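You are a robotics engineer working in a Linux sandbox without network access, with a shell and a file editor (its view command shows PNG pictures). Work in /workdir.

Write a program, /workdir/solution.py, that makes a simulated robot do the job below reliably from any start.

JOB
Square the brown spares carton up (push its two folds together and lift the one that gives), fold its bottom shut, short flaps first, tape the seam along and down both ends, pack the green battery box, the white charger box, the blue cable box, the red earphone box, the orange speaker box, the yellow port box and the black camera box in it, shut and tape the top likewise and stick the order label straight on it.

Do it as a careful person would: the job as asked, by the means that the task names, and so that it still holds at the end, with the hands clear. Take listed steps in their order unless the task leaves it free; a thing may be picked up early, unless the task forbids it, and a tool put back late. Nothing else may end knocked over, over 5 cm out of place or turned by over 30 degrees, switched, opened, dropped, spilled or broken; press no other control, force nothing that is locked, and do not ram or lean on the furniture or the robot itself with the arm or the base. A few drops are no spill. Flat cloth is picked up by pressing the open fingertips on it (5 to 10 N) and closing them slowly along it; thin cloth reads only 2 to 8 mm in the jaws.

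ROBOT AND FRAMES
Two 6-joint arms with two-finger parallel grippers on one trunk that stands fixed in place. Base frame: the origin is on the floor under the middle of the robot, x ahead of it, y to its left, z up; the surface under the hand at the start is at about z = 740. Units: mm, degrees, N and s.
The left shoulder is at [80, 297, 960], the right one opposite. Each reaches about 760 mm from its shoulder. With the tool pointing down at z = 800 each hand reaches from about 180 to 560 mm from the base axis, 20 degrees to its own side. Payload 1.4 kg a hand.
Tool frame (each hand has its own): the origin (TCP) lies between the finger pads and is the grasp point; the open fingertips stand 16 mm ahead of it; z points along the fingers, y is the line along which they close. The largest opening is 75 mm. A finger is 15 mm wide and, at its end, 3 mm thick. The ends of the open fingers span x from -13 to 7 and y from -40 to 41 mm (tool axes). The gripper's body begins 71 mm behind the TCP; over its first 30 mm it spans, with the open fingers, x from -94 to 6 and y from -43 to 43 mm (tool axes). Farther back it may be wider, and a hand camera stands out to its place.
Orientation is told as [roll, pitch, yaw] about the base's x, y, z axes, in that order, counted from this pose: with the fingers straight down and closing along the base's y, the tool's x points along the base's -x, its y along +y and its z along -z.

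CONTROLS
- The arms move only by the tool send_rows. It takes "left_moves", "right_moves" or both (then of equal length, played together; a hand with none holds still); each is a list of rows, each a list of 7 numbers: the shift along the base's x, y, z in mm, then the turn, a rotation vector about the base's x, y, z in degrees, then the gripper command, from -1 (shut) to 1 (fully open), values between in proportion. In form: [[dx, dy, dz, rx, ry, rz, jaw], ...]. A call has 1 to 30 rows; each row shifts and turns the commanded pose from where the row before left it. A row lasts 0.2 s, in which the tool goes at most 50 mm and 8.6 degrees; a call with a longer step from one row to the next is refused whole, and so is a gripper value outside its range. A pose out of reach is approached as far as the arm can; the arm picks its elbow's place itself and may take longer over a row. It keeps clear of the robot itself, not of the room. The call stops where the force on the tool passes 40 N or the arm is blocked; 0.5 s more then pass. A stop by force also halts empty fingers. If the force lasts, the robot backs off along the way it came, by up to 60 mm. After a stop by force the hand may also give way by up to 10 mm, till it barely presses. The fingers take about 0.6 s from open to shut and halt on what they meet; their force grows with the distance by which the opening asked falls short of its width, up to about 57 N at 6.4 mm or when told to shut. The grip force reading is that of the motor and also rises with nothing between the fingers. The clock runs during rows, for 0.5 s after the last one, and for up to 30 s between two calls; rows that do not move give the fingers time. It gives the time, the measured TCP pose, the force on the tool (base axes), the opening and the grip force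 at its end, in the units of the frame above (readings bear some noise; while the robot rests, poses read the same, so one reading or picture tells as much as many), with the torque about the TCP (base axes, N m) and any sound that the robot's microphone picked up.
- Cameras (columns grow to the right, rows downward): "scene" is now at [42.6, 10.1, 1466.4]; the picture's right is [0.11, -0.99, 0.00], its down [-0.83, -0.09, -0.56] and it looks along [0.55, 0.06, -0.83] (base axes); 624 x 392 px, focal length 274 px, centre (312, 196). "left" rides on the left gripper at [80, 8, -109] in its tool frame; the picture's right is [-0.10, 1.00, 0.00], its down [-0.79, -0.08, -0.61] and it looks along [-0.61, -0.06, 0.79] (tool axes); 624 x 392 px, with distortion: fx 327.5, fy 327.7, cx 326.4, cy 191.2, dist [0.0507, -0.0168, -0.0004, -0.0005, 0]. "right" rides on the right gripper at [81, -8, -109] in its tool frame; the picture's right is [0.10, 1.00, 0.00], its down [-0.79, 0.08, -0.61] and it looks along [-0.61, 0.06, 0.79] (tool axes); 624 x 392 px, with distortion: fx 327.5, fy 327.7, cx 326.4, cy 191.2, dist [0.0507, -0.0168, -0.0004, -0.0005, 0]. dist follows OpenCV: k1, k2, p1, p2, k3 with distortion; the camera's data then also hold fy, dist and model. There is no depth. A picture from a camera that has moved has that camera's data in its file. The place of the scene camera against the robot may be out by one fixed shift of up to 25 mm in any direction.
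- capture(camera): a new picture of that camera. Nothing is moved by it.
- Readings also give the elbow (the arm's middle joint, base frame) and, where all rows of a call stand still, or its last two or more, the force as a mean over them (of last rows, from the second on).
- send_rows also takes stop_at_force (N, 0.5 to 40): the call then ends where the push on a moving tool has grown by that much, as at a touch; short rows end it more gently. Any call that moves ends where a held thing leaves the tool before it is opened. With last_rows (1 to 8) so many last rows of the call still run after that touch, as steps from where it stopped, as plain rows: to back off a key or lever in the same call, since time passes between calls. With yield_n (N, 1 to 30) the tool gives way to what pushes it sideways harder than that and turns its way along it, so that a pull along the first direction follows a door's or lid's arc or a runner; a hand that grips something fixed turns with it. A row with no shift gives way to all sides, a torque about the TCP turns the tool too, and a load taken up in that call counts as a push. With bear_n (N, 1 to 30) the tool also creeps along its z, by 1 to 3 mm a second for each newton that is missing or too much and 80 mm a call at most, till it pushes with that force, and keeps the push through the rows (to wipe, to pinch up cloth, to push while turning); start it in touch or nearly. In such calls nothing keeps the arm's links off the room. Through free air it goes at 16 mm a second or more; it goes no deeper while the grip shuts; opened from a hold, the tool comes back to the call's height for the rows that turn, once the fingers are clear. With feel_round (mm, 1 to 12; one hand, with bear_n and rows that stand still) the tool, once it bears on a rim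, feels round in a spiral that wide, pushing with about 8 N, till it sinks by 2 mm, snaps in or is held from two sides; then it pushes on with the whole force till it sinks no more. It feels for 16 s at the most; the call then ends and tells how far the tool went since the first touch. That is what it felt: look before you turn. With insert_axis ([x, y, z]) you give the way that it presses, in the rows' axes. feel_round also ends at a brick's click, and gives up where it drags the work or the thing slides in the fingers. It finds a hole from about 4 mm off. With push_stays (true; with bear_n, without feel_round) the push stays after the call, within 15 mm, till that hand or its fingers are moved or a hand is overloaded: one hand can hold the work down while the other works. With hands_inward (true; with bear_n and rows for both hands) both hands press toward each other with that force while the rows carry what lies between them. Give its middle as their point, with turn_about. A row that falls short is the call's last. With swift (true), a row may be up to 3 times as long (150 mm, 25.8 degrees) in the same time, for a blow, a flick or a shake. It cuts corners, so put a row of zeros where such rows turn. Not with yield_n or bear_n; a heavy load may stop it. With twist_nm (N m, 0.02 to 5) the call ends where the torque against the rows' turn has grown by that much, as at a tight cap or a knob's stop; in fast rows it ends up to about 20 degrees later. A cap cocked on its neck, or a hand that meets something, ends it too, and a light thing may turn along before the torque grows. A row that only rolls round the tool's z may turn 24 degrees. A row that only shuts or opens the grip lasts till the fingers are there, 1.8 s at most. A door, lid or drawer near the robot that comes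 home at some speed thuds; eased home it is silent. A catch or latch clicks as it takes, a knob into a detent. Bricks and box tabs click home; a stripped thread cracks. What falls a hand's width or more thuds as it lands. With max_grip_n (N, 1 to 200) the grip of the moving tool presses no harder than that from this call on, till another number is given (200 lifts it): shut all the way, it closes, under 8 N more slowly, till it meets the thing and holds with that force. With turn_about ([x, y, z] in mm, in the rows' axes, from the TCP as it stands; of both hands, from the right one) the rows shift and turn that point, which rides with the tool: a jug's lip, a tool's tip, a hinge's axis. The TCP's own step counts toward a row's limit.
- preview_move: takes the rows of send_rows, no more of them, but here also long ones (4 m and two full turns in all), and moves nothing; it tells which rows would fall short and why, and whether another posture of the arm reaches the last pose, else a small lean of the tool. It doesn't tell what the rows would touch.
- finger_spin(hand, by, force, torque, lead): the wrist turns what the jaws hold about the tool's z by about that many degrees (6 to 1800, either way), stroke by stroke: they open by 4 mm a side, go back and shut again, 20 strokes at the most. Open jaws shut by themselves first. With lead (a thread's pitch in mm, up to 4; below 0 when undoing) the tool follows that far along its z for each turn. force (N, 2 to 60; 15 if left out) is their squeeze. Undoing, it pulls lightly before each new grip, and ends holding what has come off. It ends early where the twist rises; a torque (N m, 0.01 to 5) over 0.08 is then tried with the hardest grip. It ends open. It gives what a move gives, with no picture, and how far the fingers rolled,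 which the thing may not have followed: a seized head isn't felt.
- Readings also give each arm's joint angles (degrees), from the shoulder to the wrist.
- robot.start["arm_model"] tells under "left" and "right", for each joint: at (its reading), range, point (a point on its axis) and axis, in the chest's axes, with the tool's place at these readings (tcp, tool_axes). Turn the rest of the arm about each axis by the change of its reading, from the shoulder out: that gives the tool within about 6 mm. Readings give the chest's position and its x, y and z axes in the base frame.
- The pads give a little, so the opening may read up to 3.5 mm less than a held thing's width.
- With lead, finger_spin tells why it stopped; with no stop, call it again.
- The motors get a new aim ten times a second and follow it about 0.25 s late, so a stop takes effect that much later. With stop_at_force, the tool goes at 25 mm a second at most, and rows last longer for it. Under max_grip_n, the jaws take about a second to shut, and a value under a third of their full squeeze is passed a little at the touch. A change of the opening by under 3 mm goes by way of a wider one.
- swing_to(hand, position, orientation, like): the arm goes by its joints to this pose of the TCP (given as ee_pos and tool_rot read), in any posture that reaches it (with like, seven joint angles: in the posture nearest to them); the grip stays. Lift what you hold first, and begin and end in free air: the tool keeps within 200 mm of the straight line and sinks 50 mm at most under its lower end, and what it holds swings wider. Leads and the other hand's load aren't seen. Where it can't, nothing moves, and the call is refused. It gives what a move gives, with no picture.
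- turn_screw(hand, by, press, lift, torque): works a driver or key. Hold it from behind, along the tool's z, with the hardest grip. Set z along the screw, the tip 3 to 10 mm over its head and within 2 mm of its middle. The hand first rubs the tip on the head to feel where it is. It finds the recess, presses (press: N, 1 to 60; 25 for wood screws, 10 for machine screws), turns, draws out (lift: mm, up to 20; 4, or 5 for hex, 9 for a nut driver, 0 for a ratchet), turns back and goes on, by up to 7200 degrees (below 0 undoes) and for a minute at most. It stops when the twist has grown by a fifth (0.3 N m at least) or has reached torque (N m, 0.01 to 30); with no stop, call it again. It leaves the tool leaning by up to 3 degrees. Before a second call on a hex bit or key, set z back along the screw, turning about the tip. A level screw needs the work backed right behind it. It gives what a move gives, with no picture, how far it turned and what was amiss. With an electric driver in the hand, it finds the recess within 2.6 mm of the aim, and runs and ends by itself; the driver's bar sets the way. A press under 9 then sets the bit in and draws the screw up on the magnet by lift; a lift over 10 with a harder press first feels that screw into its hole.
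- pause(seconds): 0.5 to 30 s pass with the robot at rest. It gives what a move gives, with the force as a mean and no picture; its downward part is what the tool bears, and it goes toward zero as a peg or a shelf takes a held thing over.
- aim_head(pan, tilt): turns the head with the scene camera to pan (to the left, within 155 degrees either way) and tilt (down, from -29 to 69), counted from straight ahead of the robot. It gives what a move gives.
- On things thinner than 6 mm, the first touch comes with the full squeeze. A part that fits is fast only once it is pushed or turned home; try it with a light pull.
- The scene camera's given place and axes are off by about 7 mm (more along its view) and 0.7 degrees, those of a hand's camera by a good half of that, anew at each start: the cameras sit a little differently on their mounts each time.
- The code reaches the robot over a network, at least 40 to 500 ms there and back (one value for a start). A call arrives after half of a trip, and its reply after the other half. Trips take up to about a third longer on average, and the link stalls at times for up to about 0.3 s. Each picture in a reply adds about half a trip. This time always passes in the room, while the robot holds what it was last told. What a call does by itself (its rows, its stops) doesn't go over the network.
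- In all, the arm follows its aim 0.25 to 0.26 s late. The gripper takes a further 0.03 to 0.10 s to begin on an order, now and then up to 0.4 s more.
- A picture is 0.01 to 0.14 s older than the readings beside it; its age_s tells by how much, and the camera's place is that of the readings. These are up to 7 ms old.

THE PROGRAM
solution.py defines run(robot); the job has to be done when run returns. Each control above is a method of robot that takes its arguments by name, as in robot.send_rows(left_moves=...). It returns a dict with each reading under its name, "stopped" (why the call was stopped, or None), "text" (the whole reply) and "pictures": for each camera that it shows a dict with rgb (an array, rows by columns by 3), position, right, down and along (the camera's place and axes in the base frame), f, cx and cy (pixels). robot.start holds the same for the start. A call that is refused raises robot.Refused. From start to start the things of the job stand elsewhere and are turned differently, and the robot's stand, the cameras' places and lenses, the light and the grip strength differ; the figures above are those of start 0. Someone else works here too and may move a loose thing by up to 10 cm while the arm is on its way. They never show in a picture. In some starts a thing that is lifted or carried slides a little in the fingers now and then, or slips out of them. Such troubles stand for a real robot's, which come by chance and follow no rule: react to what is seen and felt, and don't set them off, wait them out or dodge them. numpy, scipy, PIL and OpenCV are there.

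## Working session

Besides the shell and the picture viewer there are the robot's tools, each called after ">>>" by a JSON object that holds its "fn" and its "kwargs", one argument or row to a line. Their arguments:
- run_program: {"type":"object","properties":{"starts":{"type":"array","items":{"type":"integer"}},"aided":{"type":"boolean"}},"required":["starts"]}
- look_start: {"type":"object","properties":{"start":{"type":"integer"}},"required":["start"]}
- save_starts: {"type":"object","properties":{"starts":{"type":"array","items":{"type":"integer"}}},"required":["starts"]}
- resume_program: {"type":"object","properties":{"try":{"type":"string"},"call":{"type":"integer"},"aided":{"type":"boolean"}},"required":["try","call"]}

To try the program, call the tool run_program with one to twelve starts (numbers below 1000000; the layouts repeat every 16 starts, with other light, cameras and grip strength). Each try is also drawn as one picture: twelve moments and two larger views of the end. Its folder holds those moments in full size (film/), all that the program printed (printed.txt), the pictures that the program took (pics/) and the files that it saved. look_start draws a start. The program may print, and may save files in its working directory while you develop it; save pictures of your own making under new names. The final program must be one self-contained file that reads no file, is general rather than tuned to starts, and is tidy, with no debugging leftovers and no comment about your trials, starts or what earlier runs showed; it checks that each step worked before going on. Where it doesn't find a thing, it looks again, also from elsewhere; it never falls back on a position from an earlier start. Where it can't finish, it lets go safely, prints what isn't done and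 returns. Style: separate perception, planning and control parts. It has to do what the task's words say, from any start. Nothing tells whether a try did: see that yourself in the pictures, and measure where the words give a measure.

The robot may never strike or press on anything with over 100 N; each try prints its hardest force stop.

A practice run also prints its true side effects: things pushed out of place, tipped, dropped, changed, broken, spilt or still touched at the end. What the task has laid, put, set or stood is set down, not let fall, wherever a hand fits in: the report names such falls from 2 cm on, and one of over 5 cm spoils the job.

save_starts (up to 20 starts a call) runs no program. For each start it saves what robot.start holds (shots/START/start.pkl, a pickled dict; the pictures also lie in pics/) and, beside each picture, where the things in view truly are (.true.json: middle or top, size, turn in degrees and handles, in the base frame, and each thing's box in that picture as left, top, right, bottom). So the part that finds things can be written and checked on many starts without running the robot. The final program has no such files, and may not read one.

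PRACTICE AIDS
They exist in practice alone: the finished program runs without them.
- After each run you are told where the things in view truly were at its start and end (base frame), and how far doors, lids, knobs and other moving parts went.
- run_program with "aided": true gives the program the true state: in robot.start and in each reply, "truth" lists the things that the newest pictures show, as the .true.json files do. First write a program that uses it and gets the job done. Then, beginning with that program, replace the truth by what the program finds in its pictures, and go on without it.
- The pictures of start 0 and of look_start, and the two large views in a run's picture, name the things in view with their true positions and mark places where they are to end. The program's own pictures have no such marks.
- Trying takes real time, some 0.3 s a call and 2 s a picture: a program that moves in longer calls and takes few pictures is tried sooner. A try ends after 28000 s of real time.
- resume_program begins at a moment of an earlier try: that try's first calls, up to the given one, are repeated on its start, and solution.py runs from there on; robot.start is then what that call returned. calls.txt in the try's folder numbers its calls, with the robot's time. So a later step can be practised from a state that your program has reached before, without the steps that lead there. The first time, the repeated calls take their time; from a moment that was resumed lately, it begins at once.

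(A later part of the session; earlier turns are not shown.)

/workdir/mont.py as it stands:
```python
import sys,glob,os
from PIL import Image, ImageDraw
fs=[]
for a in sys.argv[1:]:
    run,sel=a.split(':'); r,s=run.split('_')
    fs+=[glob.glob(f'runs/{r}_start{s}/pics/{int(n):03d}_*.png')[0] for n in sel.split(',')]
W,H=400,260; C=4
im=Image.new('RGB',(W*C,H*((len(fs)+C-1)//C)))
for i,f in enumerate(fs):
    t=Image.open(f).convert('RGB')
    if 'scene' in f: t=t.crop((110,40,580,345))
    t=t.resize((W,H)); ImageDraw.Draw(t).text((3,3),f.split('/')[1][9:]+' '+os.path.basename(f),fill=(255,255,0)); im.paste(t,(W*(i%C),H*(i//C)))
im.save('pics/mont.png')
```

```bash
cd /workdir; sed -n 612,830p p/i_job.py
```

```text
            self.rig.move(speed=60, turn=20, rest=1, **ways)
        trace("flap", *ways)
        self.rig.move(rest=3, **at(-1 if caught else 0, 50))
        self.rig.move(**at(-1 if caught else 0, 50, 50))

    # ---- shutting and taping an end

    def fold_short(self):
        """Fold the short flaps in, well past shut, and hold them there so that they come to rest shut."""
        lid = self.world.carton.lid
        folds = self.planner.short_folds(lid)

        def ways(states):
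            return {hand: [fold(lid, *state) for state in states] for hand, fold in folds.items()}
        self.travel(2, **{hand: way[0] for hand, way in ways(SHORT_FOLD).items()})
        self.check_carton()
        self.rig.move(speed=65, **ways(SHORT_FOLD))
        trace("overbent", *HANDS)
        self.rig.pause(12)
        self.rig.move(speed=100, **ways(SHORT_RELEASE))
        standing, self.world.carton = self.world.carton, self.world.carton.folded(90, 90, 0, 0)
        self.see_carton(self.world.carton, standing)
        if self.world.carton.flaps[standing.upper][:2].min() < 60:
            raise Failed("the short flaps do not stay down")

    def move_gun(self, place, suits=lambda gun: False):
        """Lay the gun in a place, unless it suits as it lies.  If no one grasp gets it there, it goes by way of its parking."""
        for slack in (8, 14, 20, 20, 20):
            self.lay_gun_flat()
            far, turn = self.world.gun.gap(place)
            if far < slack and turn < 8 or suits(self.world.gun):
                return
            carries = ((*self.planner.carry_grasp([self.world.gun, stop], turn=turn), stop)
                       for stop in (place, self.gun_parking) for turn in (0, 180))
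            grasp, _, stop = best_of(carries, lambda carry: carry[1], -4.0)[0]
            if self.planner.can_take_gun(grasp) or not self.drag_gun():
                self.take_gun(grasp)
                self.put_gun(grasp, stop)
        raise Failed("the gun does not come to lie in its place")

    def put_gun_back(self):
        if self.gun_home is not None:
            self.move_gun(self.gun_home)

    def fold_long(self, lid):
        """Fold both long flaps down, and leave the left hand holding them."""
        folds, begin = self.planner.long_folds(lid), np.clip(self.world.carton.flaps[self.world.carton.upper][2:].min() - 5, 0, 75)
        self.travel(2, **{hand: fold(lid, 0, 0, 40) for hand, fold in folds.items()})
        self.check_carton()
        self.rig.move(speed=60, **{hand: [fold(lid, begin / 2, 0, 20), fold(lid, begin, 0, 8)] for hand, fold in folds.items()})
        self.push_flaps_down({hand: partial(fold, lid) for hand, fold in folds.items()}, begin)
        self.world.carton = self.world.carton.folded(90, 90, 90, 90)
        straddle = partial(straddling, folds["left"].args[-1], lid)
        self.rig.move(speed=40, rest=2, left=[straddle(*state) for state in STRADDLE])
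        off = self.arms["right"].aim.pushing((0, 0, 0))
        self.rig.move(speed=80, right=[off, off.shifted(lid.R @ (0, -60, 40))])
        trace("held", "left")
        if np.linalg.norm(self.arms["left"].miss) > 22:
            raise Failed("the left hand does not hold the long flaps down")

    def push_flaps_down(self, folds, begin):
        """Turn two flaps from an angle on, with the force that each needs.  The fingers wait for a flap that lags, or they would slip on it."""
        angle, lag, extra = begin, 8.0, {"left": 0.0, "right": -1.0}
        for _ in range(18):
            angle = min(angle + np.interp(lag, (6, 13), (14, 1)), 90)
            force = np.interp(angle - begin, (10, 24), (4.5, 7.5))
            self.rig.move(speed=50, **{hand: fold(angle, force + extra[hand], 4) for hand, fold in folds.items()})
            trace("long", angle, *HANDS)
            lag = max(-arm.miss @ unit(arm.aim.push) for arm in self.arms.values())
            if max(np.linalg.norm(arm.miss) for arm in self.arms.values()) > 26:
                raise Failed("the fingers have slipped on the long flaps")
            if angle == 90 and lag < 10:
                return
            for hand, arm in self.arms.items():
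                extra[hand] = np.clip(extra[hand] + 0.9 * arm.lacking(unit(arm.aim.push)), 2 - force, 12 - force)
        raise Failed("the long flaps do not go down")

    def tape(self):
        if self.world.carton.flaps[self.world.carton.upper].min() > 80 and self.is_taped():
            return
        self.draw(self.work, slack=1.6 if self.planner.taping_ease(self.world.carton.lid) > -1 else 0.6)
        lid = self.world.carton.lid
        self.move_gun(self.gun_parking, lambda gun: max(gun.gap(self.gun_parking)) < 20 and self.planner.tape_grasp(lid, gun)[1] > 0)
        grasp, _ = self.planner.tape_grasp(lid, self.world.gun)
        steady, _ = self.planner.steady(lid, grasp)
        trace("taping", self.planner.tape_grasp(lid, self.world.gun)[1], grasp.R[0, 2], self.planner.steady(lid, grasp)[1], steady.args[:2])
        self.fold_long(lid)
        self.take_gun(grasp)
        self.tape_far_end(grasp, lid)
        self.tape_seam(grasp, lid, steady)
        self.travel(left=resting("left"))
        self.put_gun(grasp, self.gun_parking)
        if not self.is_taped():
            raise Failed("the tape does not cover the seam and both ends")

    def is_taped(self):
        """Whether the tape shows along the seam and down both ends."""
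        cameras, lid = self.see_carton(), self.world.carton.lid
        end = Carton.LONG / 2 + Carton.CARD
        self.go_alone("right", self.planner.view_from("right", lid((end, 0, -25)), 300, lid.R[:, 0], 53))
        lines = ((cameras, (-115, 0, 0), (115, 0, 0)), (cameras[:2], (-end, 0, -8), (-end, 0, -34)),
                 ([self.look("right")], (end, 0, -10), (end, 0, -34)))
        shares = [max(tape_share(camera, lid, *line) for camera in seen_by) for seen_by, *line in lines]
        trace("taped", shares)
        return min(shares) > 0.84

    def tape_far_end(self, grasp, lid):
        """Stick the tape to the far wall, against the left hand's hold, and roll it up and over the edge."""
        hold, right, way = self.arms["left"].aim, self.arms["right"], partial(stroke, grasp, lid)

        def holding(*pushes):
            return [hold.pushing(hold.push + lid.R[:, 0] * push) for push in pushes]
        self.travel(right=way(TAPE_APPROACH)[0])
        self.rig.move(speed=60, right=way(TAPE_APPROACH))
        trace("stroke", lid, "near")
        self.rig.listen()
        self.rig.move(speed=35, rest=2, right=way(TAPE_STICK), left=holding(0, 1, 2, 3))
        trace("stroke", lid, "stuck")
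        at_wall = right.point
        self.rig.move(speed=35, right=way(TAPE_UP[:1]))
        heard = self.rig.listen()
        if "rip" not in heard + self.roll(35, right=way(TAPE_UP[1:]), left=holding(3, 2, 1, 0)):
            raise Failed("the tape has not taken on the carton")
        trace("stroke", lid, "up")
        self.tape_over_edge(way, lambda: (at_wall - right.point) @ lid.R[:, 0])
        trace("stroke", lid, "over")
        for back in ((), TAPE_BACK):
            if "rip" in self.roll(35, right=way([*back, *TAPE_ON])) and np.linalg.norm(right.miss) < 40:
                return
            trace("stroke", lid, "dry")
        raise Failed("the tape has not taken on the flaps")

    def tape_over_edge(self, way, beyond_wall):
        """Bring the roller over the far edge in small steps, and press it down by degrees once it is on the flaps.

        Pressed down too soon, it rolls back off their ends; but the tape tears if it is drawn far without pressure.
        """
        along, push = 124.0, 0.0
        for _ in range(16):
            self.roll(35, right=way([(along, 11 if push else 14 + 0.24 * (124 - along), 22, 0, -push)]))
            trace("edge", along, push, beyond_wall(), "right")
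            if beyond_wall() < 24:
                along, push = max(along - 5, 75), push if beyond_wall() > 17 else 0.0
            elif push < 6:
                along, push = along - 2, push + 2
            else:
                return
        raise Failed("the gun does not get over the carton's edge")

    def tape_seam(self, grasp, lid, steady):
        """With the flaps held by the tape, take the left hand aside, and roll along the seam and on over the near end."""
        hold = self.arms["left"].aim
        aside = [hold.pushing(-UP * 3), hold.shifted(lid.R @ (-5, 0, 12)), hold.shifted(lid.R @ (-20, 80, 20)),
                 steady().shifted(lid.R @ (-40, 40, 25)), steady().shifted(UP * 12)]
        trace("stroke", lid, "on")
        self.rig.move(speed=100, left=aside)
        self.rig.move(speed=40, left=[steady(2), steady(6), steady(10)])
        self.roll(60, right=stroke(grasp, self.as_felt(lid), TAPE_ALONG))
        trace("stroke", lid, "along")
        self.tape_near_end(grasp, self.as_felt(lid), steady)
        self.rig.move(speed=80, left=[steady(), *aside[:2:-1]])

    def as_felt(self, lid):
        """A lid at the height at which the gun's roller rests on it."""
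        return lid.shifted(UP * np.clip(lid.inv()(self.arms["right"].point)[2] - Gun.ROLLER_RADIUS, -8, 3))

    def tape_near_end(self, grasp, lid, steady):
        """Feel for the lid's near edge with the roller, roll down the wall against the left hand's hold, and cut."""
        self.roll(30, right=stroke(grasp, lid, TAPE_OUT), left=steady(14))
        for _ in range(3):
            trace("stroke", lid, "out")
            if self.arms["right"].miss[2] < 8:
                break
            lid = lid @ Pose((-6, 0, -2))
            self.roll(30, right=stroke(grasp, lid, TAPE_OUT[-1:]))
        self.rig.move(speed=32, right=stroke(grasp, lid, TAPE_IN), left=[steady(14, -push) for push in (1, 2, 3)])
        trace("stroke", lid, "down")
        for aim in stroke(grasp, lid, TAPE_CUT):
            if "snap" in self.rig.listen():
                break
            self.rig.move(turn=15, right=aim)
        self.rig.move(speed=50, right=stroke(grasp, lid, TAPE_LEAVE), left=steady(14))

    def roll(self, speed, **ways):
        """A move during which the tape has to stay whole.  Returns what is heard."""
        self.rig.move(speed=speed, **ways)
        heard = self.rig.listen()
        if "snap" in heard:
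            raise Failed("the tape has torn")
        return heard

    # ---- packing and labelling

    def pack(self, name):
        """Put a box into the carton.  It is in once the jaws have held it all the way to its place there."""
        if self.world.carton.pose.R[2, 2] < 0.99:
            raise Failed("the carton has fallen over")
        if name not in self.world.boxes and self.has_fallen_in(name):
            return
        for _ in range(6):
            chosen = self.take_box(name, self.planner.packing)
            if chosen or not (self.shift(self.box(name), [], self.planner) or self.unblock(self.box(name)) or self.make_way(self.box(name))):
                break
        if chosen is None:
            raise Failed(f"the {name} box cannot be taken as it lies")
        hand, _, place, way = chosen
        self.check_carton()
        self.put(hand, way)
        self.world.packed[name] = place.at(self.world.carton.lid.inv() @ place.pose)
        trace("stowed", self.world.packed[name].pose.p, place)

    def has_fallen_in(self, name):
        """Look for a box that is lost, in the carton and on the table.  Returns whether it is in the carton."""
        lid = self.world.carton.lid
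        expected = Box(name, lid.shifted(-UP * 80))
        self.go_alone("left", self.planner.view_from("left", expected.pose.p, 370, UP, 0))
        score, box = find_packed(self.look("left"), lid, expected, self.world.packed.values())
        trace("packed", (score, box), lid.inv()(box.pose.p))
        if score < 0.65:
```

```bash
cd /workdir; sed -n 830,868p p/i_job.py; python3 mont.py 100_327:323,459,465,483,486,488,490,496,508,522,524,529,538,543; cp pics/mont.png pics/m1.png; python3 mont.py 100_322:289,291,297,312,317,319,321,323,330,353,460,470,492,493,494,495; cp pics/mont.png pics/m2.png; python3 mont.py 100_321:475,491,494,499,501,518,523,525,537,539,540,632; grep -n "def find_packed" -A24 p/e_find.py; grep -n "def find_boxes" -A32 p/e_find.py;  grep -n "def find_near_box" -A22 p/e_find.py
```

```text
        if score < 0.65:
            try:
                self.seek_boxes([name])
                return False
            except Failed:
                if score < 0.2:
                    raise
        self.world.packed[name] = box.at(lid.inv() @ box.pose)
        return True

    def unblock(self, box):
        """Move one of the boxes that lie in front of or beside a box.  Returns whether there was any way to."""
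        zones = [self.planner.lane(box), Block(box.pose, box.size + 70)]
        others = [other for other in self.world.boxes.values() if other is not box and Solids(zones).clearance(other.balls) < 0]
        return any(self.shift(other, zones, self.planner) for other in sorted(others, key=lambda other: other.pose.p[0]))

    def make_way(self, box):
        """Draw the carton out of the way to a box.  Returns whether there was any way to."""
        place = self.planner.carton_aside(box)
        if place is not None:
            self.draw(place, slack=0.5)
        return place is not None

    def label(self):
        with contextlib.suppress(Failed):
            self.attempt(partial(self.move_gun, self.gun_parking, lambda gun: self.planner.label_moves()[1] > 3))
        if self.labelling is None or self.stuck_label() is None:
            self.bring_label()
        spot, _, dab = self.labelling
        self.press_label(partial(dab, self.world.carton.lid @ spot))
        stuck = self.stuck_label()
        if stuck is None or abs(wrap(stuck.yaw - self.world.carton.lid.yaw, 180)) > 8:
            raise Failed("the label does not lie straight on the carton")

    def stuck_label(self):
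        """Where the label lies on the carton, or None."""
        cameras, place = self.see_carton(), self.world.carton.lid @ self.labelling[0]
        return next(filter(None, (find_label(camera, place, 40, range(-30, 31, 3)) for camera in cameras)), None)

217:def find_packed(camera, lid, box, others):
218-    """A box that lies anywhere on its level in the open carton, whose walls tint the light.  Returns a score and the box in its place."""
219-    inside = span(lid, (-Carton.LONG / 2, Carton.LONG / 2), (-Carton.WIDE / 2, Carton.WIDE / 2), (-Carton.HIGH, -40))
220-    camera.free *= camera.silhouette([inside.corners])
221-    camera.tint = np.median(camera.raw_colour[camera.free > 0], axis=0) - CARD_COLOUR
222-    return find_box(camera.without([lid(other.corners) for other in others]), box, 200)[:2]
223-
224-
225-def tape_share(camera, lid, start, end):
226-    """How much of a line in the lid's frame shows tape, which is redder than the card beside it, or else glossy."""
227-    points = np.linspace(start, end, 40) + np.outer((-52, -44, -6, 0, 6, 44, 52), (0, 1, 0))[:, None]
228-    colours = sample(camera.colour, camera.project(lid(points)))
229-    red, blue, bright = (colours[2:5].mean(0) - colours[[0, 1, 5, 6]].mean(0)).T
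230-    return (red + 0.3 * np.abs(blue) + 0.15 * np.maximum(bright, 0) > 0.045).mean()
231-
232-
233-def fingertip_pixels(cameras, expected):
234-    """Where the fingertips show in a hand's pictures: the tops of what stays dark in all of them."""
235-    bright = np.sort([camera.raw_colour[..., 2] for camera in cameras], axis=0)[-2:].mean(0)
236-    tips = []
237-    for u, v in expected.round().astype(int):
238-        patch = np.exp(cv2.resize(bright[v - 30:v + 40, u - 35:u + 35], None, fx=4, fy=4, interpolation=cv2.INTER_CUBIC))
239-        dark = patch < (np.percentile(patch, 2) + np.median(patch[:60])) / 2
240-        _, labels, stats, _ = cv2.connectedComponentsWithStats(dark.astype(np.uint8))
241-        finger = 1 + stats[1:, cv2.CC_STAT_AREA].argmax()
198:def find_boxes(camera, world, names, tipped):
199-    """Those of the named boxes that show on the table, flat or else tipped, other than where they are missed again and again."""
200-    known = [World.leaflet(world.board), Label.feeder(world.feeder), Gun.blocks(world.gun)[2], *world.boxes.values()]
201-    camera = camera.without([block.corners for block in known] + Label.parts(world.feeder) + world.carton.parts() + Gun.parts(world.gun))
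202-    camera.free *= camera.silhouette(World.tiles(world.table, (0, 35)), 1)
203-    found = {}
204-    for name in sorted(names, key=lambda name: name in COLOURLESS):
205-        taken = [box.corners for box in [*found.values(), *[box for box in world.missed[:-2] if box.name == name]]]
206-        score, box, _ = find_box(camera.without(taken), Box(name, world.table.shifted(UP * Box.SIZES[name][2] / 2)), 500)
207-        least = 0.5
208-        if tipped:
209-            score, box, _ = max((find_box(camera.without(taken), guess, 60) for guess in box.attitudes()[1:]), key=lambda result: result[0])
210-            least = 0.62 if name in COLOURLESS else 0.4
211-        trace("boxes", (score, box))
212-        if score > least:
213-            found[name] = box
214-    return found
215-
216-
217-def find_packed(camera, lid, box, others):
218-    """A box that lies anywhere on its level in the open carton, whose walls tint the light.  Returns a score and the box in its place."""
219-    inside = span(lid, (-Carton.LONG / 2, Carton.LONG / 2), (-Carton.WIDE / 2, Carton.WIDE / 2), (-Carton.HIGH, -40))
220-    camera.free *= camera.silhouette([inside.corners])
221-    camera.tint = np.median(camera.raw_colour[camera.free > 0], axis=0) - CARD_COLOUR
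222-    return find_box(camera.without([lid(other.corners) for other in others]), box, 200)[:2]
223-
224-
225-def tape_share(camera, lid, start, end):
226-    """How much of a line in the lid's frame shows tape, which is redder than the card beside it, or else glossy."""
227-    points = np.linspace(start, end, 40) + np.outer((-52, -44, -6, 0, 6, 44, 52), (0, 1, 0))[:, None]
228-    colours = sample(camera.colour, camera.project(lid(points)))
229-    red, blue, bright = (colours[2:5].mean(0) - colours[[0, 1, 5, 6]].mean(0)).T
230-    return (red + 0.3 * np.abs(blue) + 0.15 * np.maximum(bright, 0) > 0.045).mean()
165:def find_near_box(camera, world, box, reach):
166-    """The score and the place of a box before a hand's camera.  It counts as lying flat unless it shows clearly better as tipped.
167-
168-    A white one stands out only against the table, and only by a little.
169-    """
170-    if box.name == "white":
171-        camera = camera.without([World.leaflet(world.board).corners])
172-        camera.free *= camera.silhouette(World.tiles(world.table, (-10, -9)))
173-        round_it = camera.without([box.corners], 4).colours_at(level(*box.pose.p[:2], TABLE)(grid((-110, 110), (-110, 110), 0)))
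174-        blues = [blue for red, blue, _ in round_it - camera.tint if abs(red) < 0.08 and abs(blue) < 0.15]
175-        camera.tint = camera.tint + (0, np.median(blues + [0.0] * 10), 0)
176-
177-    def sought(guess, within):
178-        score, found, outlined = find_box(camera, guess, within)
179-        shown = camera.silhouette([found.corners])
180-        score /= max((shown * camera.free).sum() / (shown.sum() + 1), 0.65)
181-        return score + outlined / 3 - 0.06 * found.tipped, score, found
182-    best = max((sought(guess, max(reach, 60)) for guess in box.attitudes()), key=lambda result: result[0])
183-    return (sought(box, reach) if best[2].size[2] == box.size[2] else best)[1:]
184-
185-
186-def find_neighbours(camera, world, box):
187-    """The boxes round a box, as far as they show clearly before a hand's camera."""
```

View /workdir/pics/m1.png

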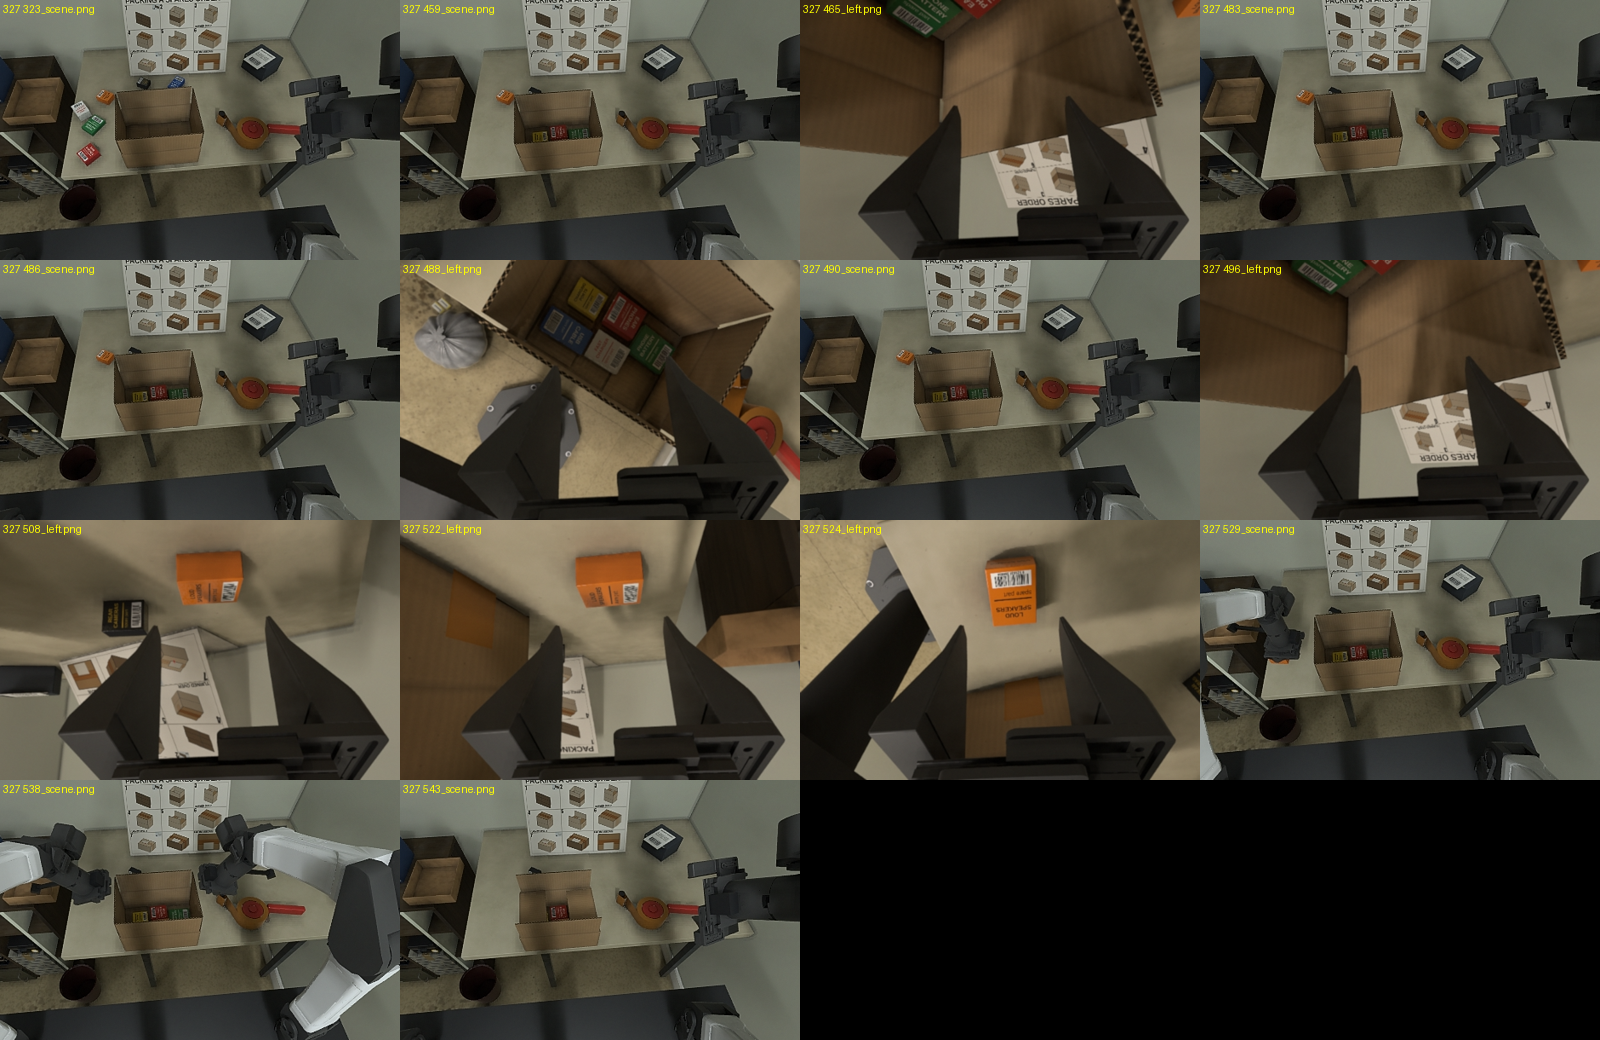

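View /workdir/pics/m2.png

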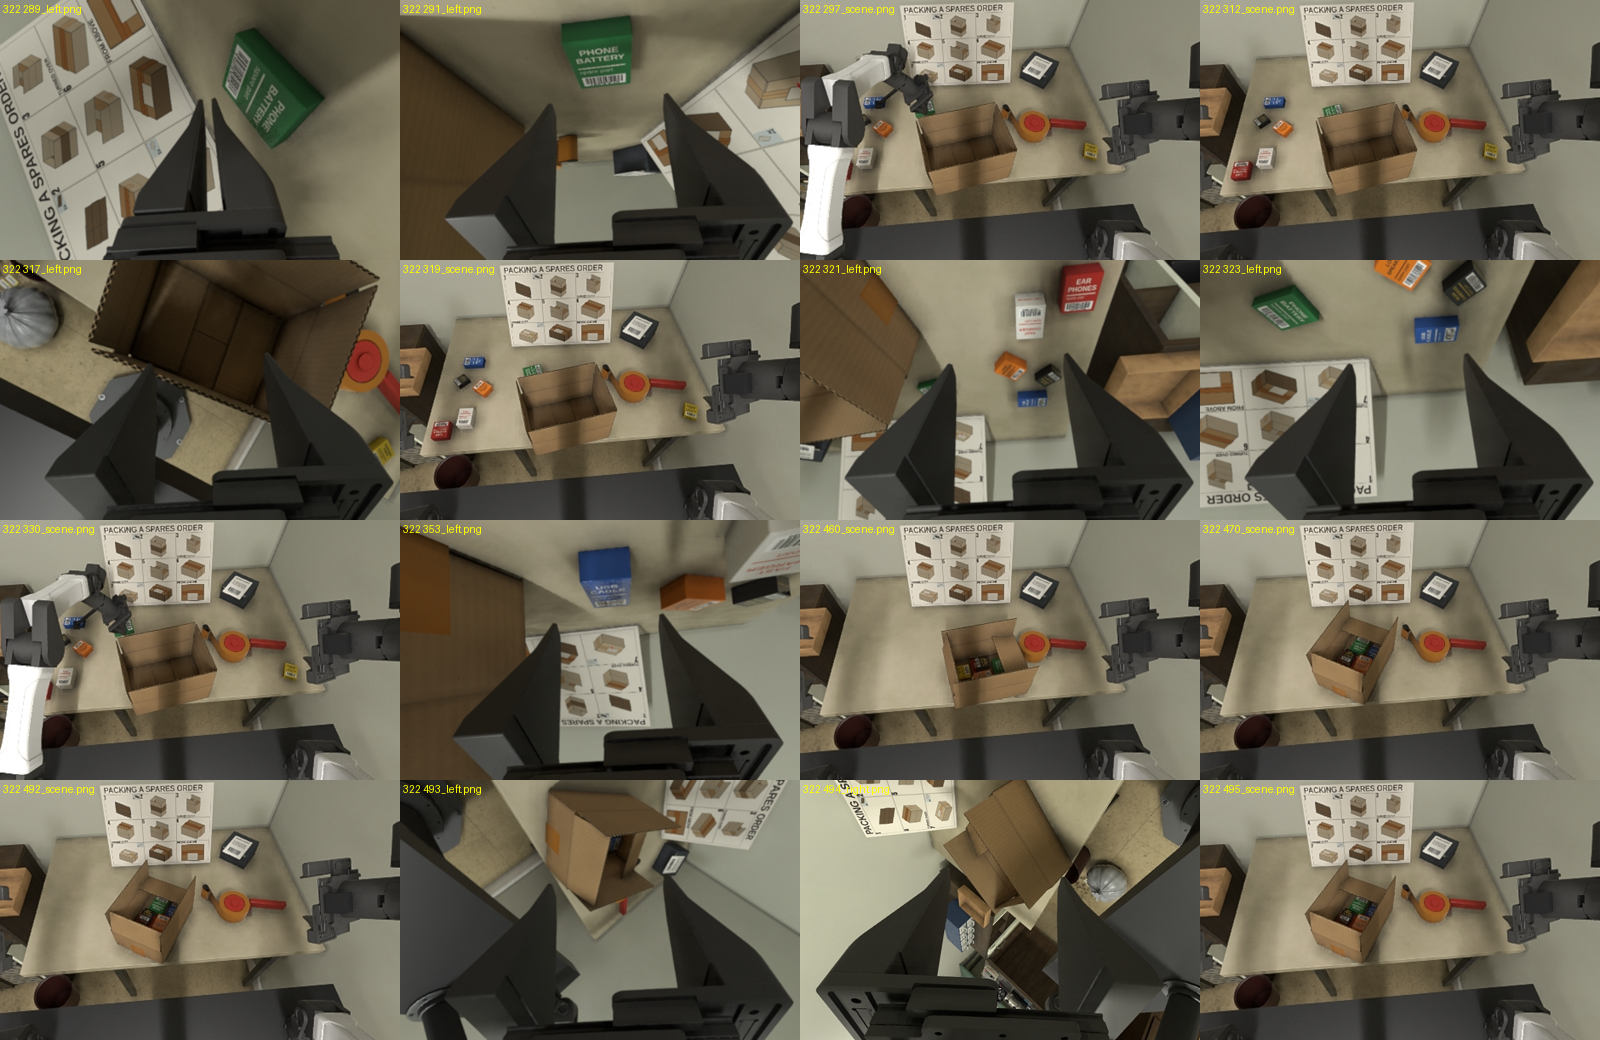

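View /workdir/pics/mont.png

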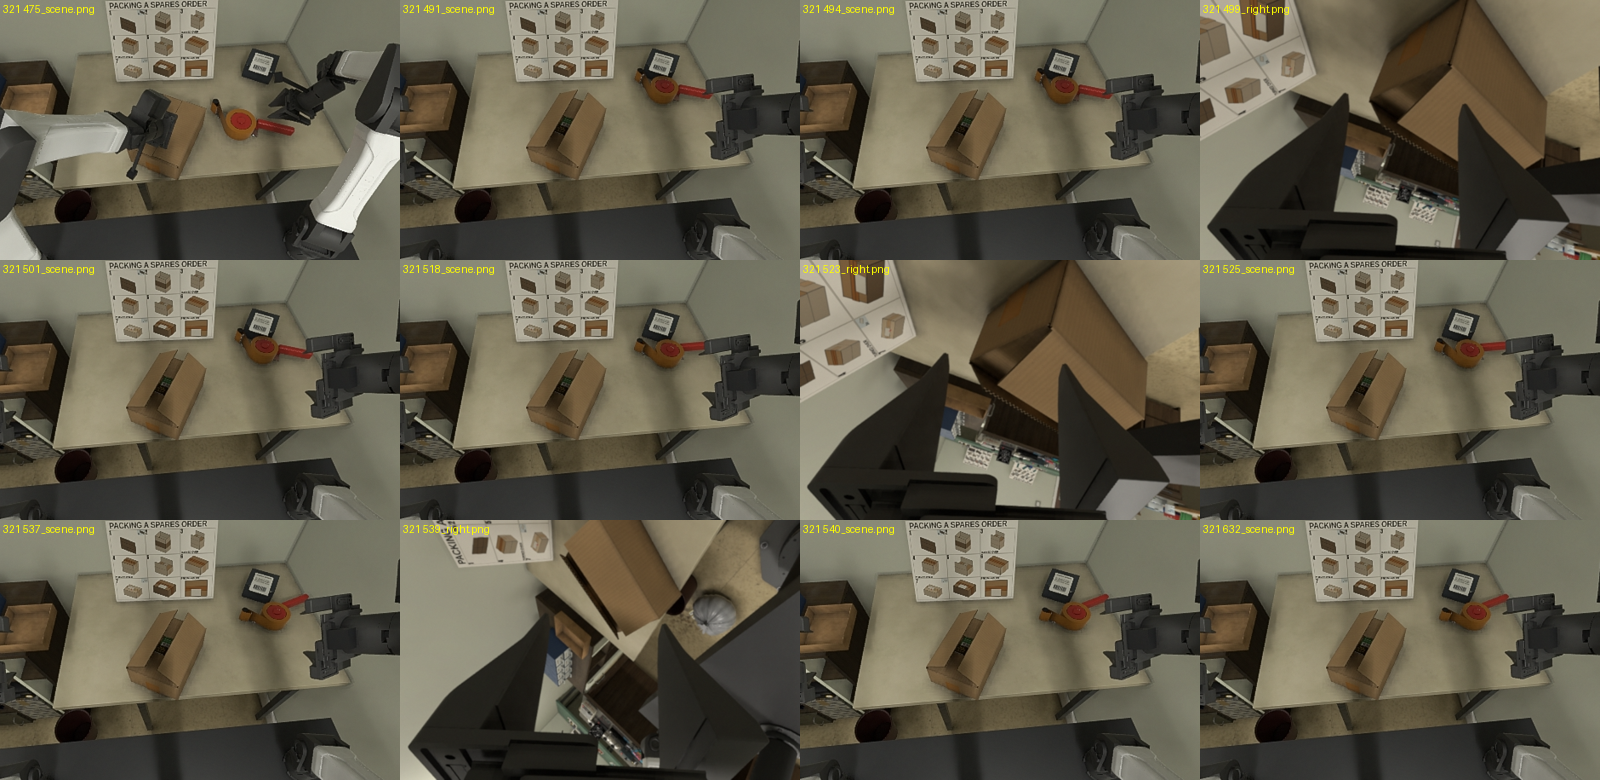

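```bash
cd /workdir; grep -n "def gun_dragging" -B6 -A26 p/g_plan.py; grep -n "def gun_grasp" -A14 p/f_moves.py; grep -n "def reaching_gun" -A8 p/f_moves.py;  grep -n "def handle_width" -A5 p/f_moves.py; grep -n "^class Gun" -A48 p/c_things.py; grep -n "def view(" -A32 p/g_plan.py; grep -n "    def slide" -A36 p/g_plan.py; grep -n "def carton_slide" -A16 p/g_plan.py; grep -n "def pressing\|def on_top\|def slide_points" -A7 p/f_moves.py; grep -n "def judge" -A22 p/g_plan.py;  python3 mont.py 100_327:442,447,449,455,457,461,463,467,469,471,473,475
```

```text
330-                       lambda grasp: ease("right", [aim for place in places for aim in reaching_gun(place, grasp)]))
331-
332-    def can_take_gun(self, grasp):
333-        gun = self.world.gun
334-        return not self.fumbled(gun @ grasp) and self.judge(ignored=["gun"])("right", reaching_gun(gun, grasp)) > -4
335-
336:    def gun_dragging(self):
337-        """A grasp toward the end of the gun's handle, and the places through which it draws the gun into the open; or None."""
338-        gun, tilt, ease = self.world.gun, Gun.tilt(self.world.gun), self.judge(ignored=["gun"])
339-        beside_body, others = self.judge(ignored=["gun"], extra=Gun.blocks(gun)[1:]), Solids(self.world.obstacles("gun", "table"))
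340-        grasps = [gun_grasp(pitch, turn, tilt + roll, back)
341-                  for roll, back, pitch, turn in itertools.product((0, 14, -14, 26, -26), (85, 110, 135), (20, 0, 40, -20, -40), (0, 180))]
342-        grasps = [grasp for grasp in grasps if not self.fumbled(gun @ grasp) and beside_body("right", reaching_gun(gun, grasp)) > 3]
343-        lifts = handle_grasps(tilt) if tilt else [gun_grasp(20, turn) for turn in (0, 180)]
344-
345-        def reach(grasp, places):
346-            return ease("right", [aim for place in places for aim in reaching_gun(place, grasp)])
347-
348-        def room(place):
349-            return min(others.clearance(np.vstack([block.balls for block in Gun.blocks(place)])), self.world.on_table(place.p) - 70)
350-        least = min(room(gun), 12) - 4
351-        moves = itertools.product(range(-120, 121, 30), range(-120, 121, 30), range(-40, 41, 20))
352-        for move in sorted(moves, key=np.linalg.norm)[1:] if grasps else ():
353-            places = [gun.toward(gun.moved(*move), share) for share in np.linspace(0, 1, 6)]
354-            if room(places[-1]) > 12 and min(map(room, places)) > least and any(reach(lift, places[-1:]) > 10 for lift in lifts):
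355-                grasp, rating = best_of(grasps, lambda grasp: reach(grasp, places), 5.0)
356-                if rating > 2:
357-                    return grasp, places
358-        return None
359-
360-    def gun_rolling(self):
361-        """The grasp on the tipped gun, and the level frame over which there is room to roll it back and to take it again; or None."""
362-        gun, ease = self.world.gun, self.judge(ignored=["gun"])
134:def gun_grasp(pitch, turn, tilt=0, back=50):
135-    """The tool's pose in the frame of a gun that rests at a tilt.  Taping needs the turn of 180, which has the camera over the roll."""
136-    return Pose((-back, -18, 0), rot_x(-tilt)) @ Pose((0, 0, -3), from_rpy(0, -pitch, 0) @ rot_z(turn))
137-
138-
139-def handle_width(grasp):
140-    return abs(grasp.R[:, 1] @ Gun.HANDLE)
141-
142-
143-def reaching_gun(gun, grasp, play=24):
144-    """The aims well over the gun's handle, just over it and round it."""
145-    return [Aim((gun @ grasp).shifted(UP * high), round(handle_width(grasp)) + play) for high in (90, 38, 0)]
146-
147-
148-def leaning_gun(frame, tilt, grasp):
143:def reaching_gun(gun, grasp, play=24):
144-    """The aims well over the gun's handle, just over it and round it."""
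145-    return [Aim((gun @ grasp).shifted(UP * high), round(handle_width(grasp)) + play) for high in (90, 38, 0)]
146-
147-
148-def leaning_gun(frame, tilt, grasp):
149-    """The way down that stands the gun on edge over a frame, and the way out from under its handle."""
150-    down = reaching_gun(frame @ Gun.settled(tilt, (0,)), grasp, 36)
151-    balls = carried(down[-1].pose, hand_balls(down[-1].jaw))
139:def handle_width(grasp):
140-    return abs(grasp.R[:, 1] @ Gun.HANDLE)
141-
142-
143-def reaching_gun(gun, grasp, play=24):
144-    """The aims well over the gun's handle, just over it and round it."""
146:class Gun:
147-    """The tape gun.  Lying on its plate, its x runs from the handle to the roller and its z is up.
148-
149-    Out of a slip it may come to rest tipped about its x: on the rim of its roll, on its roller, or with the plate on top.
150-    """
151-
152-    # For each of these tilts: the one at which it is let go to roll it back, and the one that it then comes to rest at.
153-    ROLLED_BACK = {-90: (-28, 0), 90: (28, 0), 180: (-96, -90)}
154-    HANDLE, ROLLER_RADIUS, WEIGHT = vec(128, 24, 36), 12.0, 4.1
155-    ROLLER, ROLL, MASS_CENTRE = vec(140, -57, 0), vec(33, 5, 0), vec(15, -10, -4)
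156-    PLATE = np.array([(x, y, z) for x, y in ((-43, -36), (-43, 21), (62, 21), (142, -48), (136, -60)) for z in (-29, -25)], float)
157-
158-    @classmethod
159-    def blocks(cls, pose):
160-        """The handle, the roll, the head and the plate under them."""
161-        return [Block(pose @ Pose((-91, -18, 0)), cls.HANDLE), span(pose, (-21, 87), (-49, 59), (-29, 27)),
162-                span(pose, (70, 165), (-72, -20), (-29, 29)), span(pose, (-43, -21), (-36, 22), (-29, -25))]
163-
164-    @staticmethod
165-    def wheel(middle, radius, faces):
166-        return middle + [(radius * cos(a), radius * sin(a), z) for a in range(0, 360, 15) for z in faces]
167-
168-    @classmethod
169-    def parts(cls, pose):
170-        """The coloured parts: the handle and the roll."""
171-        handle = [Block(cls.blocks(pose)[0].pose, cls.HANDLE - bevel).corners for bevel in ((0, 10, 0), (0, 0, 12))]
172-        return [np.vstack(handle), pose(cls.wheel(cls.ROLL, 54, (-24, 24)))]
173-
174-    @classmethod
175-    def parts_beside_plate(cls, pose):
176-        handle, roll = cls.parts(Pose())
177-        return [pose(np.minimum(handle, (-58, 99, 99))), pose(roll[roll[:, 1] > 25])]
178-
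179-    @classmethod
180-    @lru_cache(maxsize=None)
181-    def settled(cls, tilt, slopes=range(-25, 26)):
182-        """Its pose on the table at a tilt and the slope that has it lowest, in a level frame on the floor under it."""
183-        hull = np.vstack([*cls.parts(Pose()), cls.PLATE, cls.wheel(cls.ROLL, 38, [27]), cls.wheel(cls.ROLLER, cls.ROLLER_RADIUS, (-26, 26))])
184-        turns = (rot_y(slope) @ rot_x(tilt) for slope in slopes)
185-        return min((Pose(UP * (TABLE - (hull @ R[2]).min()), R) for R in turns), key=lambda pose: pose(cls.MASS_CENTRE)[2])
186-
187-    @staticmethod
188-    def tilt(pose):
189-        """To the nearest quarter turn."""
190-        return (90 * round(atan2(*pose.R[2, 1:]) / 90) + 90) % 360 - 90
191-
192-
193-class Label:
194-    """The order label, with x along it, from the end that stands out of its feeder."""
149:    def view(self, hand, target, distance):
150-        heading = self.heading(hand, target)
151-        choices = [(0, pitch, heading + turn, distance + farther)
152-                   for farther in (0, 60, 120) for pitch in (15, 5, -5, -15, -25, -35) for turn in (0, -40, 40)]
153-        return self.choose(hand, viewing, choices, [(target,)], lambda *way: self.judge()(*way) / 2)(target)
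154-
155-    def view_from(self, hand, target, distance, direction, angle):
156-        """A sideways hand's view of a target, from about an angle off a direction."""
157-        def off(choice):
158-            return abs(math.degrees(math.acos(unit(viewing(*choice, target).pose(EYE) - target) @ direction)) - angle)
159-        side = SIDE[hand]
160-        choices = [(side * roll, pitch, -side * yaw, distance)
161-                   for roll in range(-30, 61, 15) for pitch in range(-60, 31, 15) for yaw in range(60, 136, 15)]
162-        return self.choose(hand, viewing, sorted(choices, key=off), [(target,)], lambda *way: self.judge()(*way) / 2)(target)
163-
164-    def calibration_views(self, hand):
165-        """Views of the flat carton from postures that differ widely in every joint."""
166-        side, ease, views = SIDE[hand], self.judge(), []
167-        for roll, pitch, yaw, distance, aside in ((-35, 10, 0, 340, 60), (-50, 30, 50, 360, 0), (-10, -20, 55, 300, 80),
168-                                                  (10, 50, 90, 300, 80), (25, 40, -110, 300, 80), (10, -20, -110, 300, 80)):
169-            target = self.world.carton.pose.p + (0, side * aside, 0)
170-            nudges = sorted(itertools.product((0, -12, 12), (0, -12, 12), (0, -15, 15)), key=np.count_nonzero)
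171-            view, rating = best_of((viewing(side * roll + a, pitch + b, side * yaw + c, distance, target) for a, b, c in nudges),
172-                                   lambda aim: ease(hand, [aim, aim.shifted(-UP * 25)]), 5.0)
173-            if rating > 1:
174-                views.append(view)
175-        return views
176-
177-    @staticmethod
178-    def nearer(point):
179-        return "left" if point[1] > 0 else "right"
180-
181-    def heading(self, hand, point):
580:    def slide(self, box):
581-        """The hand, its move and the place to which a box that cannot be taken is drawn: if it may be, one where it can.  Or None."""
582-        slides = itertools.islice(self.slides(box), 12)
583-        return best_of(slides, lambda slide: any(self.grasps(slide[-1])), 1)[0]
584-
585:    def slides(self, box):
586-        ease, things = self.judge(ignored=[box.name]), Solids(self.world.obstacles("table", box.name))
587-        nearer, least = self.nearer(box.pose.p + (0, 50, 0)), min(things.clearance(box.balls) - 1, 20)
588-        pulls = sorted(itertools.product(range(30, 151, 20), range(-105, 106, 15)), key=lambda pull: -pull[0] * (0.3 + cos(pull[1])))
589-        for hand in (nearer, OTHER[nearer]):
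590-            heading = self.heading(hand, box.pose.p)
591-            postures = [from_rpy(0, -pitch, heading + turn) @ rot_z(spin)
592-                        for turn in (0, -25, 25, -50, 50) for pitch in (25, 35, 45, 52, 58, 65, 15) for spin in (90, -90)]
593-            postures = [R for R in postures if ease(hand, [sliding(R, box.top, 0, high) for high in (0, 45)]) > 0]
594-            for far, turn in pulls if postures else ():
595-                way = [box.at(box.pose.shifted(rot_z(heading + turn) @ (-far * share, 0, 0))) for share in np.linspace(0, 1, 6)]
596-                if min(things.clearance(stage.balls) for stage in way) > least and self.world.on_table(way[-1].corners) > 10:
597-                    points = np.linspace(*slide_points(box, way[-1]), 3)
598-                    R, rating = best_of(postures, lambda R: ease(hand, [sliding(R, point) for point in points]))
599-                    if rating > 0:
600-                        yield hand, partial(sliding, R), way[-1]
601-
602-    def retreat(self, hand, start, jaw, other):
603-        """The aims of the short way that best frees a hand from the things and from the other arm's balls."""
604-        arm, solids = self.arms[hand], Solids(self.world.obstacles())
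605-        pose = arm.kin.forward(start)
606-        ways = (UP / 2 - pose.R[:, 2], UP, UP + (0, SIDE[hand], 0), vec(1, SIDE[hand], 0))
607-        ends = [arm.kin.inverse(pose.shifted(unit(way) * far)) for far in (60, 130, 210) for way in ways]
608-
609-        def room(q):
610-            balls = arm.balls(q, jaw)
611-            return min(solids.clearance(balls), between(balls, other) - 20)
612-        end, _ = best_of([q for q in ends if arm.kin.margin(q) > -2] + [self.raised(hand, start, 60)], room, 15.0)
613-        return [Aim(arm.kin.forward(q), jaw) for q in self.spaced(arm.kin, [start, end])]
614-
615-
227:    def carton_slide(self, ground):
228-        """The left hand's move that draws the flat carton to a place, and the points on it where that begins and ends."""
229-        points = [frame((0, 60, 6)) for frame in (self.world.carton.ground, ground @ Pose((0, 8, 0)))]
230-        postures = [(from_rpy(-25, pitch, 0),) for pitch in (0, -12, -25, -40)]
231-        return self.choose("left", sliding, postures, [(point, 0, high) for point in points for high in (0, 45)]), *points
232-
233-    def turning(self, goal):
234-        """The carton's frames and the hands' moves that turn it over toward a place.
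235-
236-        A carton that lies askew, or leaves the hands no room for that, is swivelled there instead: if need be, by its long walls first.
237-        One that leans is set straight.
238-        """
239-        carton = self.world.carton
240-        ways = [(swivelling(carton.across, goal), TO_SWIVEL)]
241-        if carton.lean > 5:
242-            ways = [(straightening(carton, goal), hold) for hold in TO_STRAIGHTEN]
243-        elif not carton.askew:
229:def slide_points(box, place):
230-    """Where a fingertip begins and ends as it draws a box to a place: behind the middle, or the box would tip over."""
231-    ahead, limit = box.pose.R.T @ unit(place.top - box.top), np.abs(box.size / 2 - 11)
232-    behind = box.pose.R @ np.clip(-0.5 * box.size[2] * ahead, -limit, limit)
233-    return box.top + behind, place.top + behind
234-
235-
236-def holding_label(skew, label, dip, high=0.0, along=0.0, back=0.0, jaw=0.0):
47:    def judge(self, touched=(), ignored=(), extra=()):
48-        """A function that tells how much room (mm) or joint travel (degrees), whichever is less, aims leave a hand.
49-
50-        The fingers may touch the table and the things named in touched.
51-        """
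52-        for_fingers = Solids(self.world.obstacles("table", *touched, *ignored) + list(extra))
53-        for_body, for_guard = Solids(self.world.obstacles(*ignored) + list(extra)), Solids([World.PLATE])
54-
55-        def ease(hand, aims, load=Load()):
56-            kin = self.arms[hand].kin
57-            postures = [kin.inverse(aim.pose) for aim in aims]
58-            margin = min(kin.margin(q) for q in postures) - 1
59-            if margin < 0:
60-                return margin - 20
61-            balls = [np.vstack([kin.balls(q, aim.jaw), carried(aim.pose, load.balls)]) for q, aim in zip(postures, aims)]
62-            return min(margin, for_fingers.clearance(np.vstack([b[:FINGER_BALLS] for b in balls])),
63-                       for_body.clearance(np.vstack([b[FINGER_BALLS:] for b in balls])),
64-                       for_guard.clearance(np.vstack([carried(aim.pose, GUARD) for aim in aims])) - 3)
65-        return ease
66-
67-    def fumbled(self, tool):
68-        """Whether a grasp with the tool in much this pose has twice come to nothing."""
69-        return sum(tool.gap(other)[0] < 22 and abs(tool.R[:, 1] @ other.R[:, 1]) > 0.85 for other in self.world.fumbles) > 1
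```

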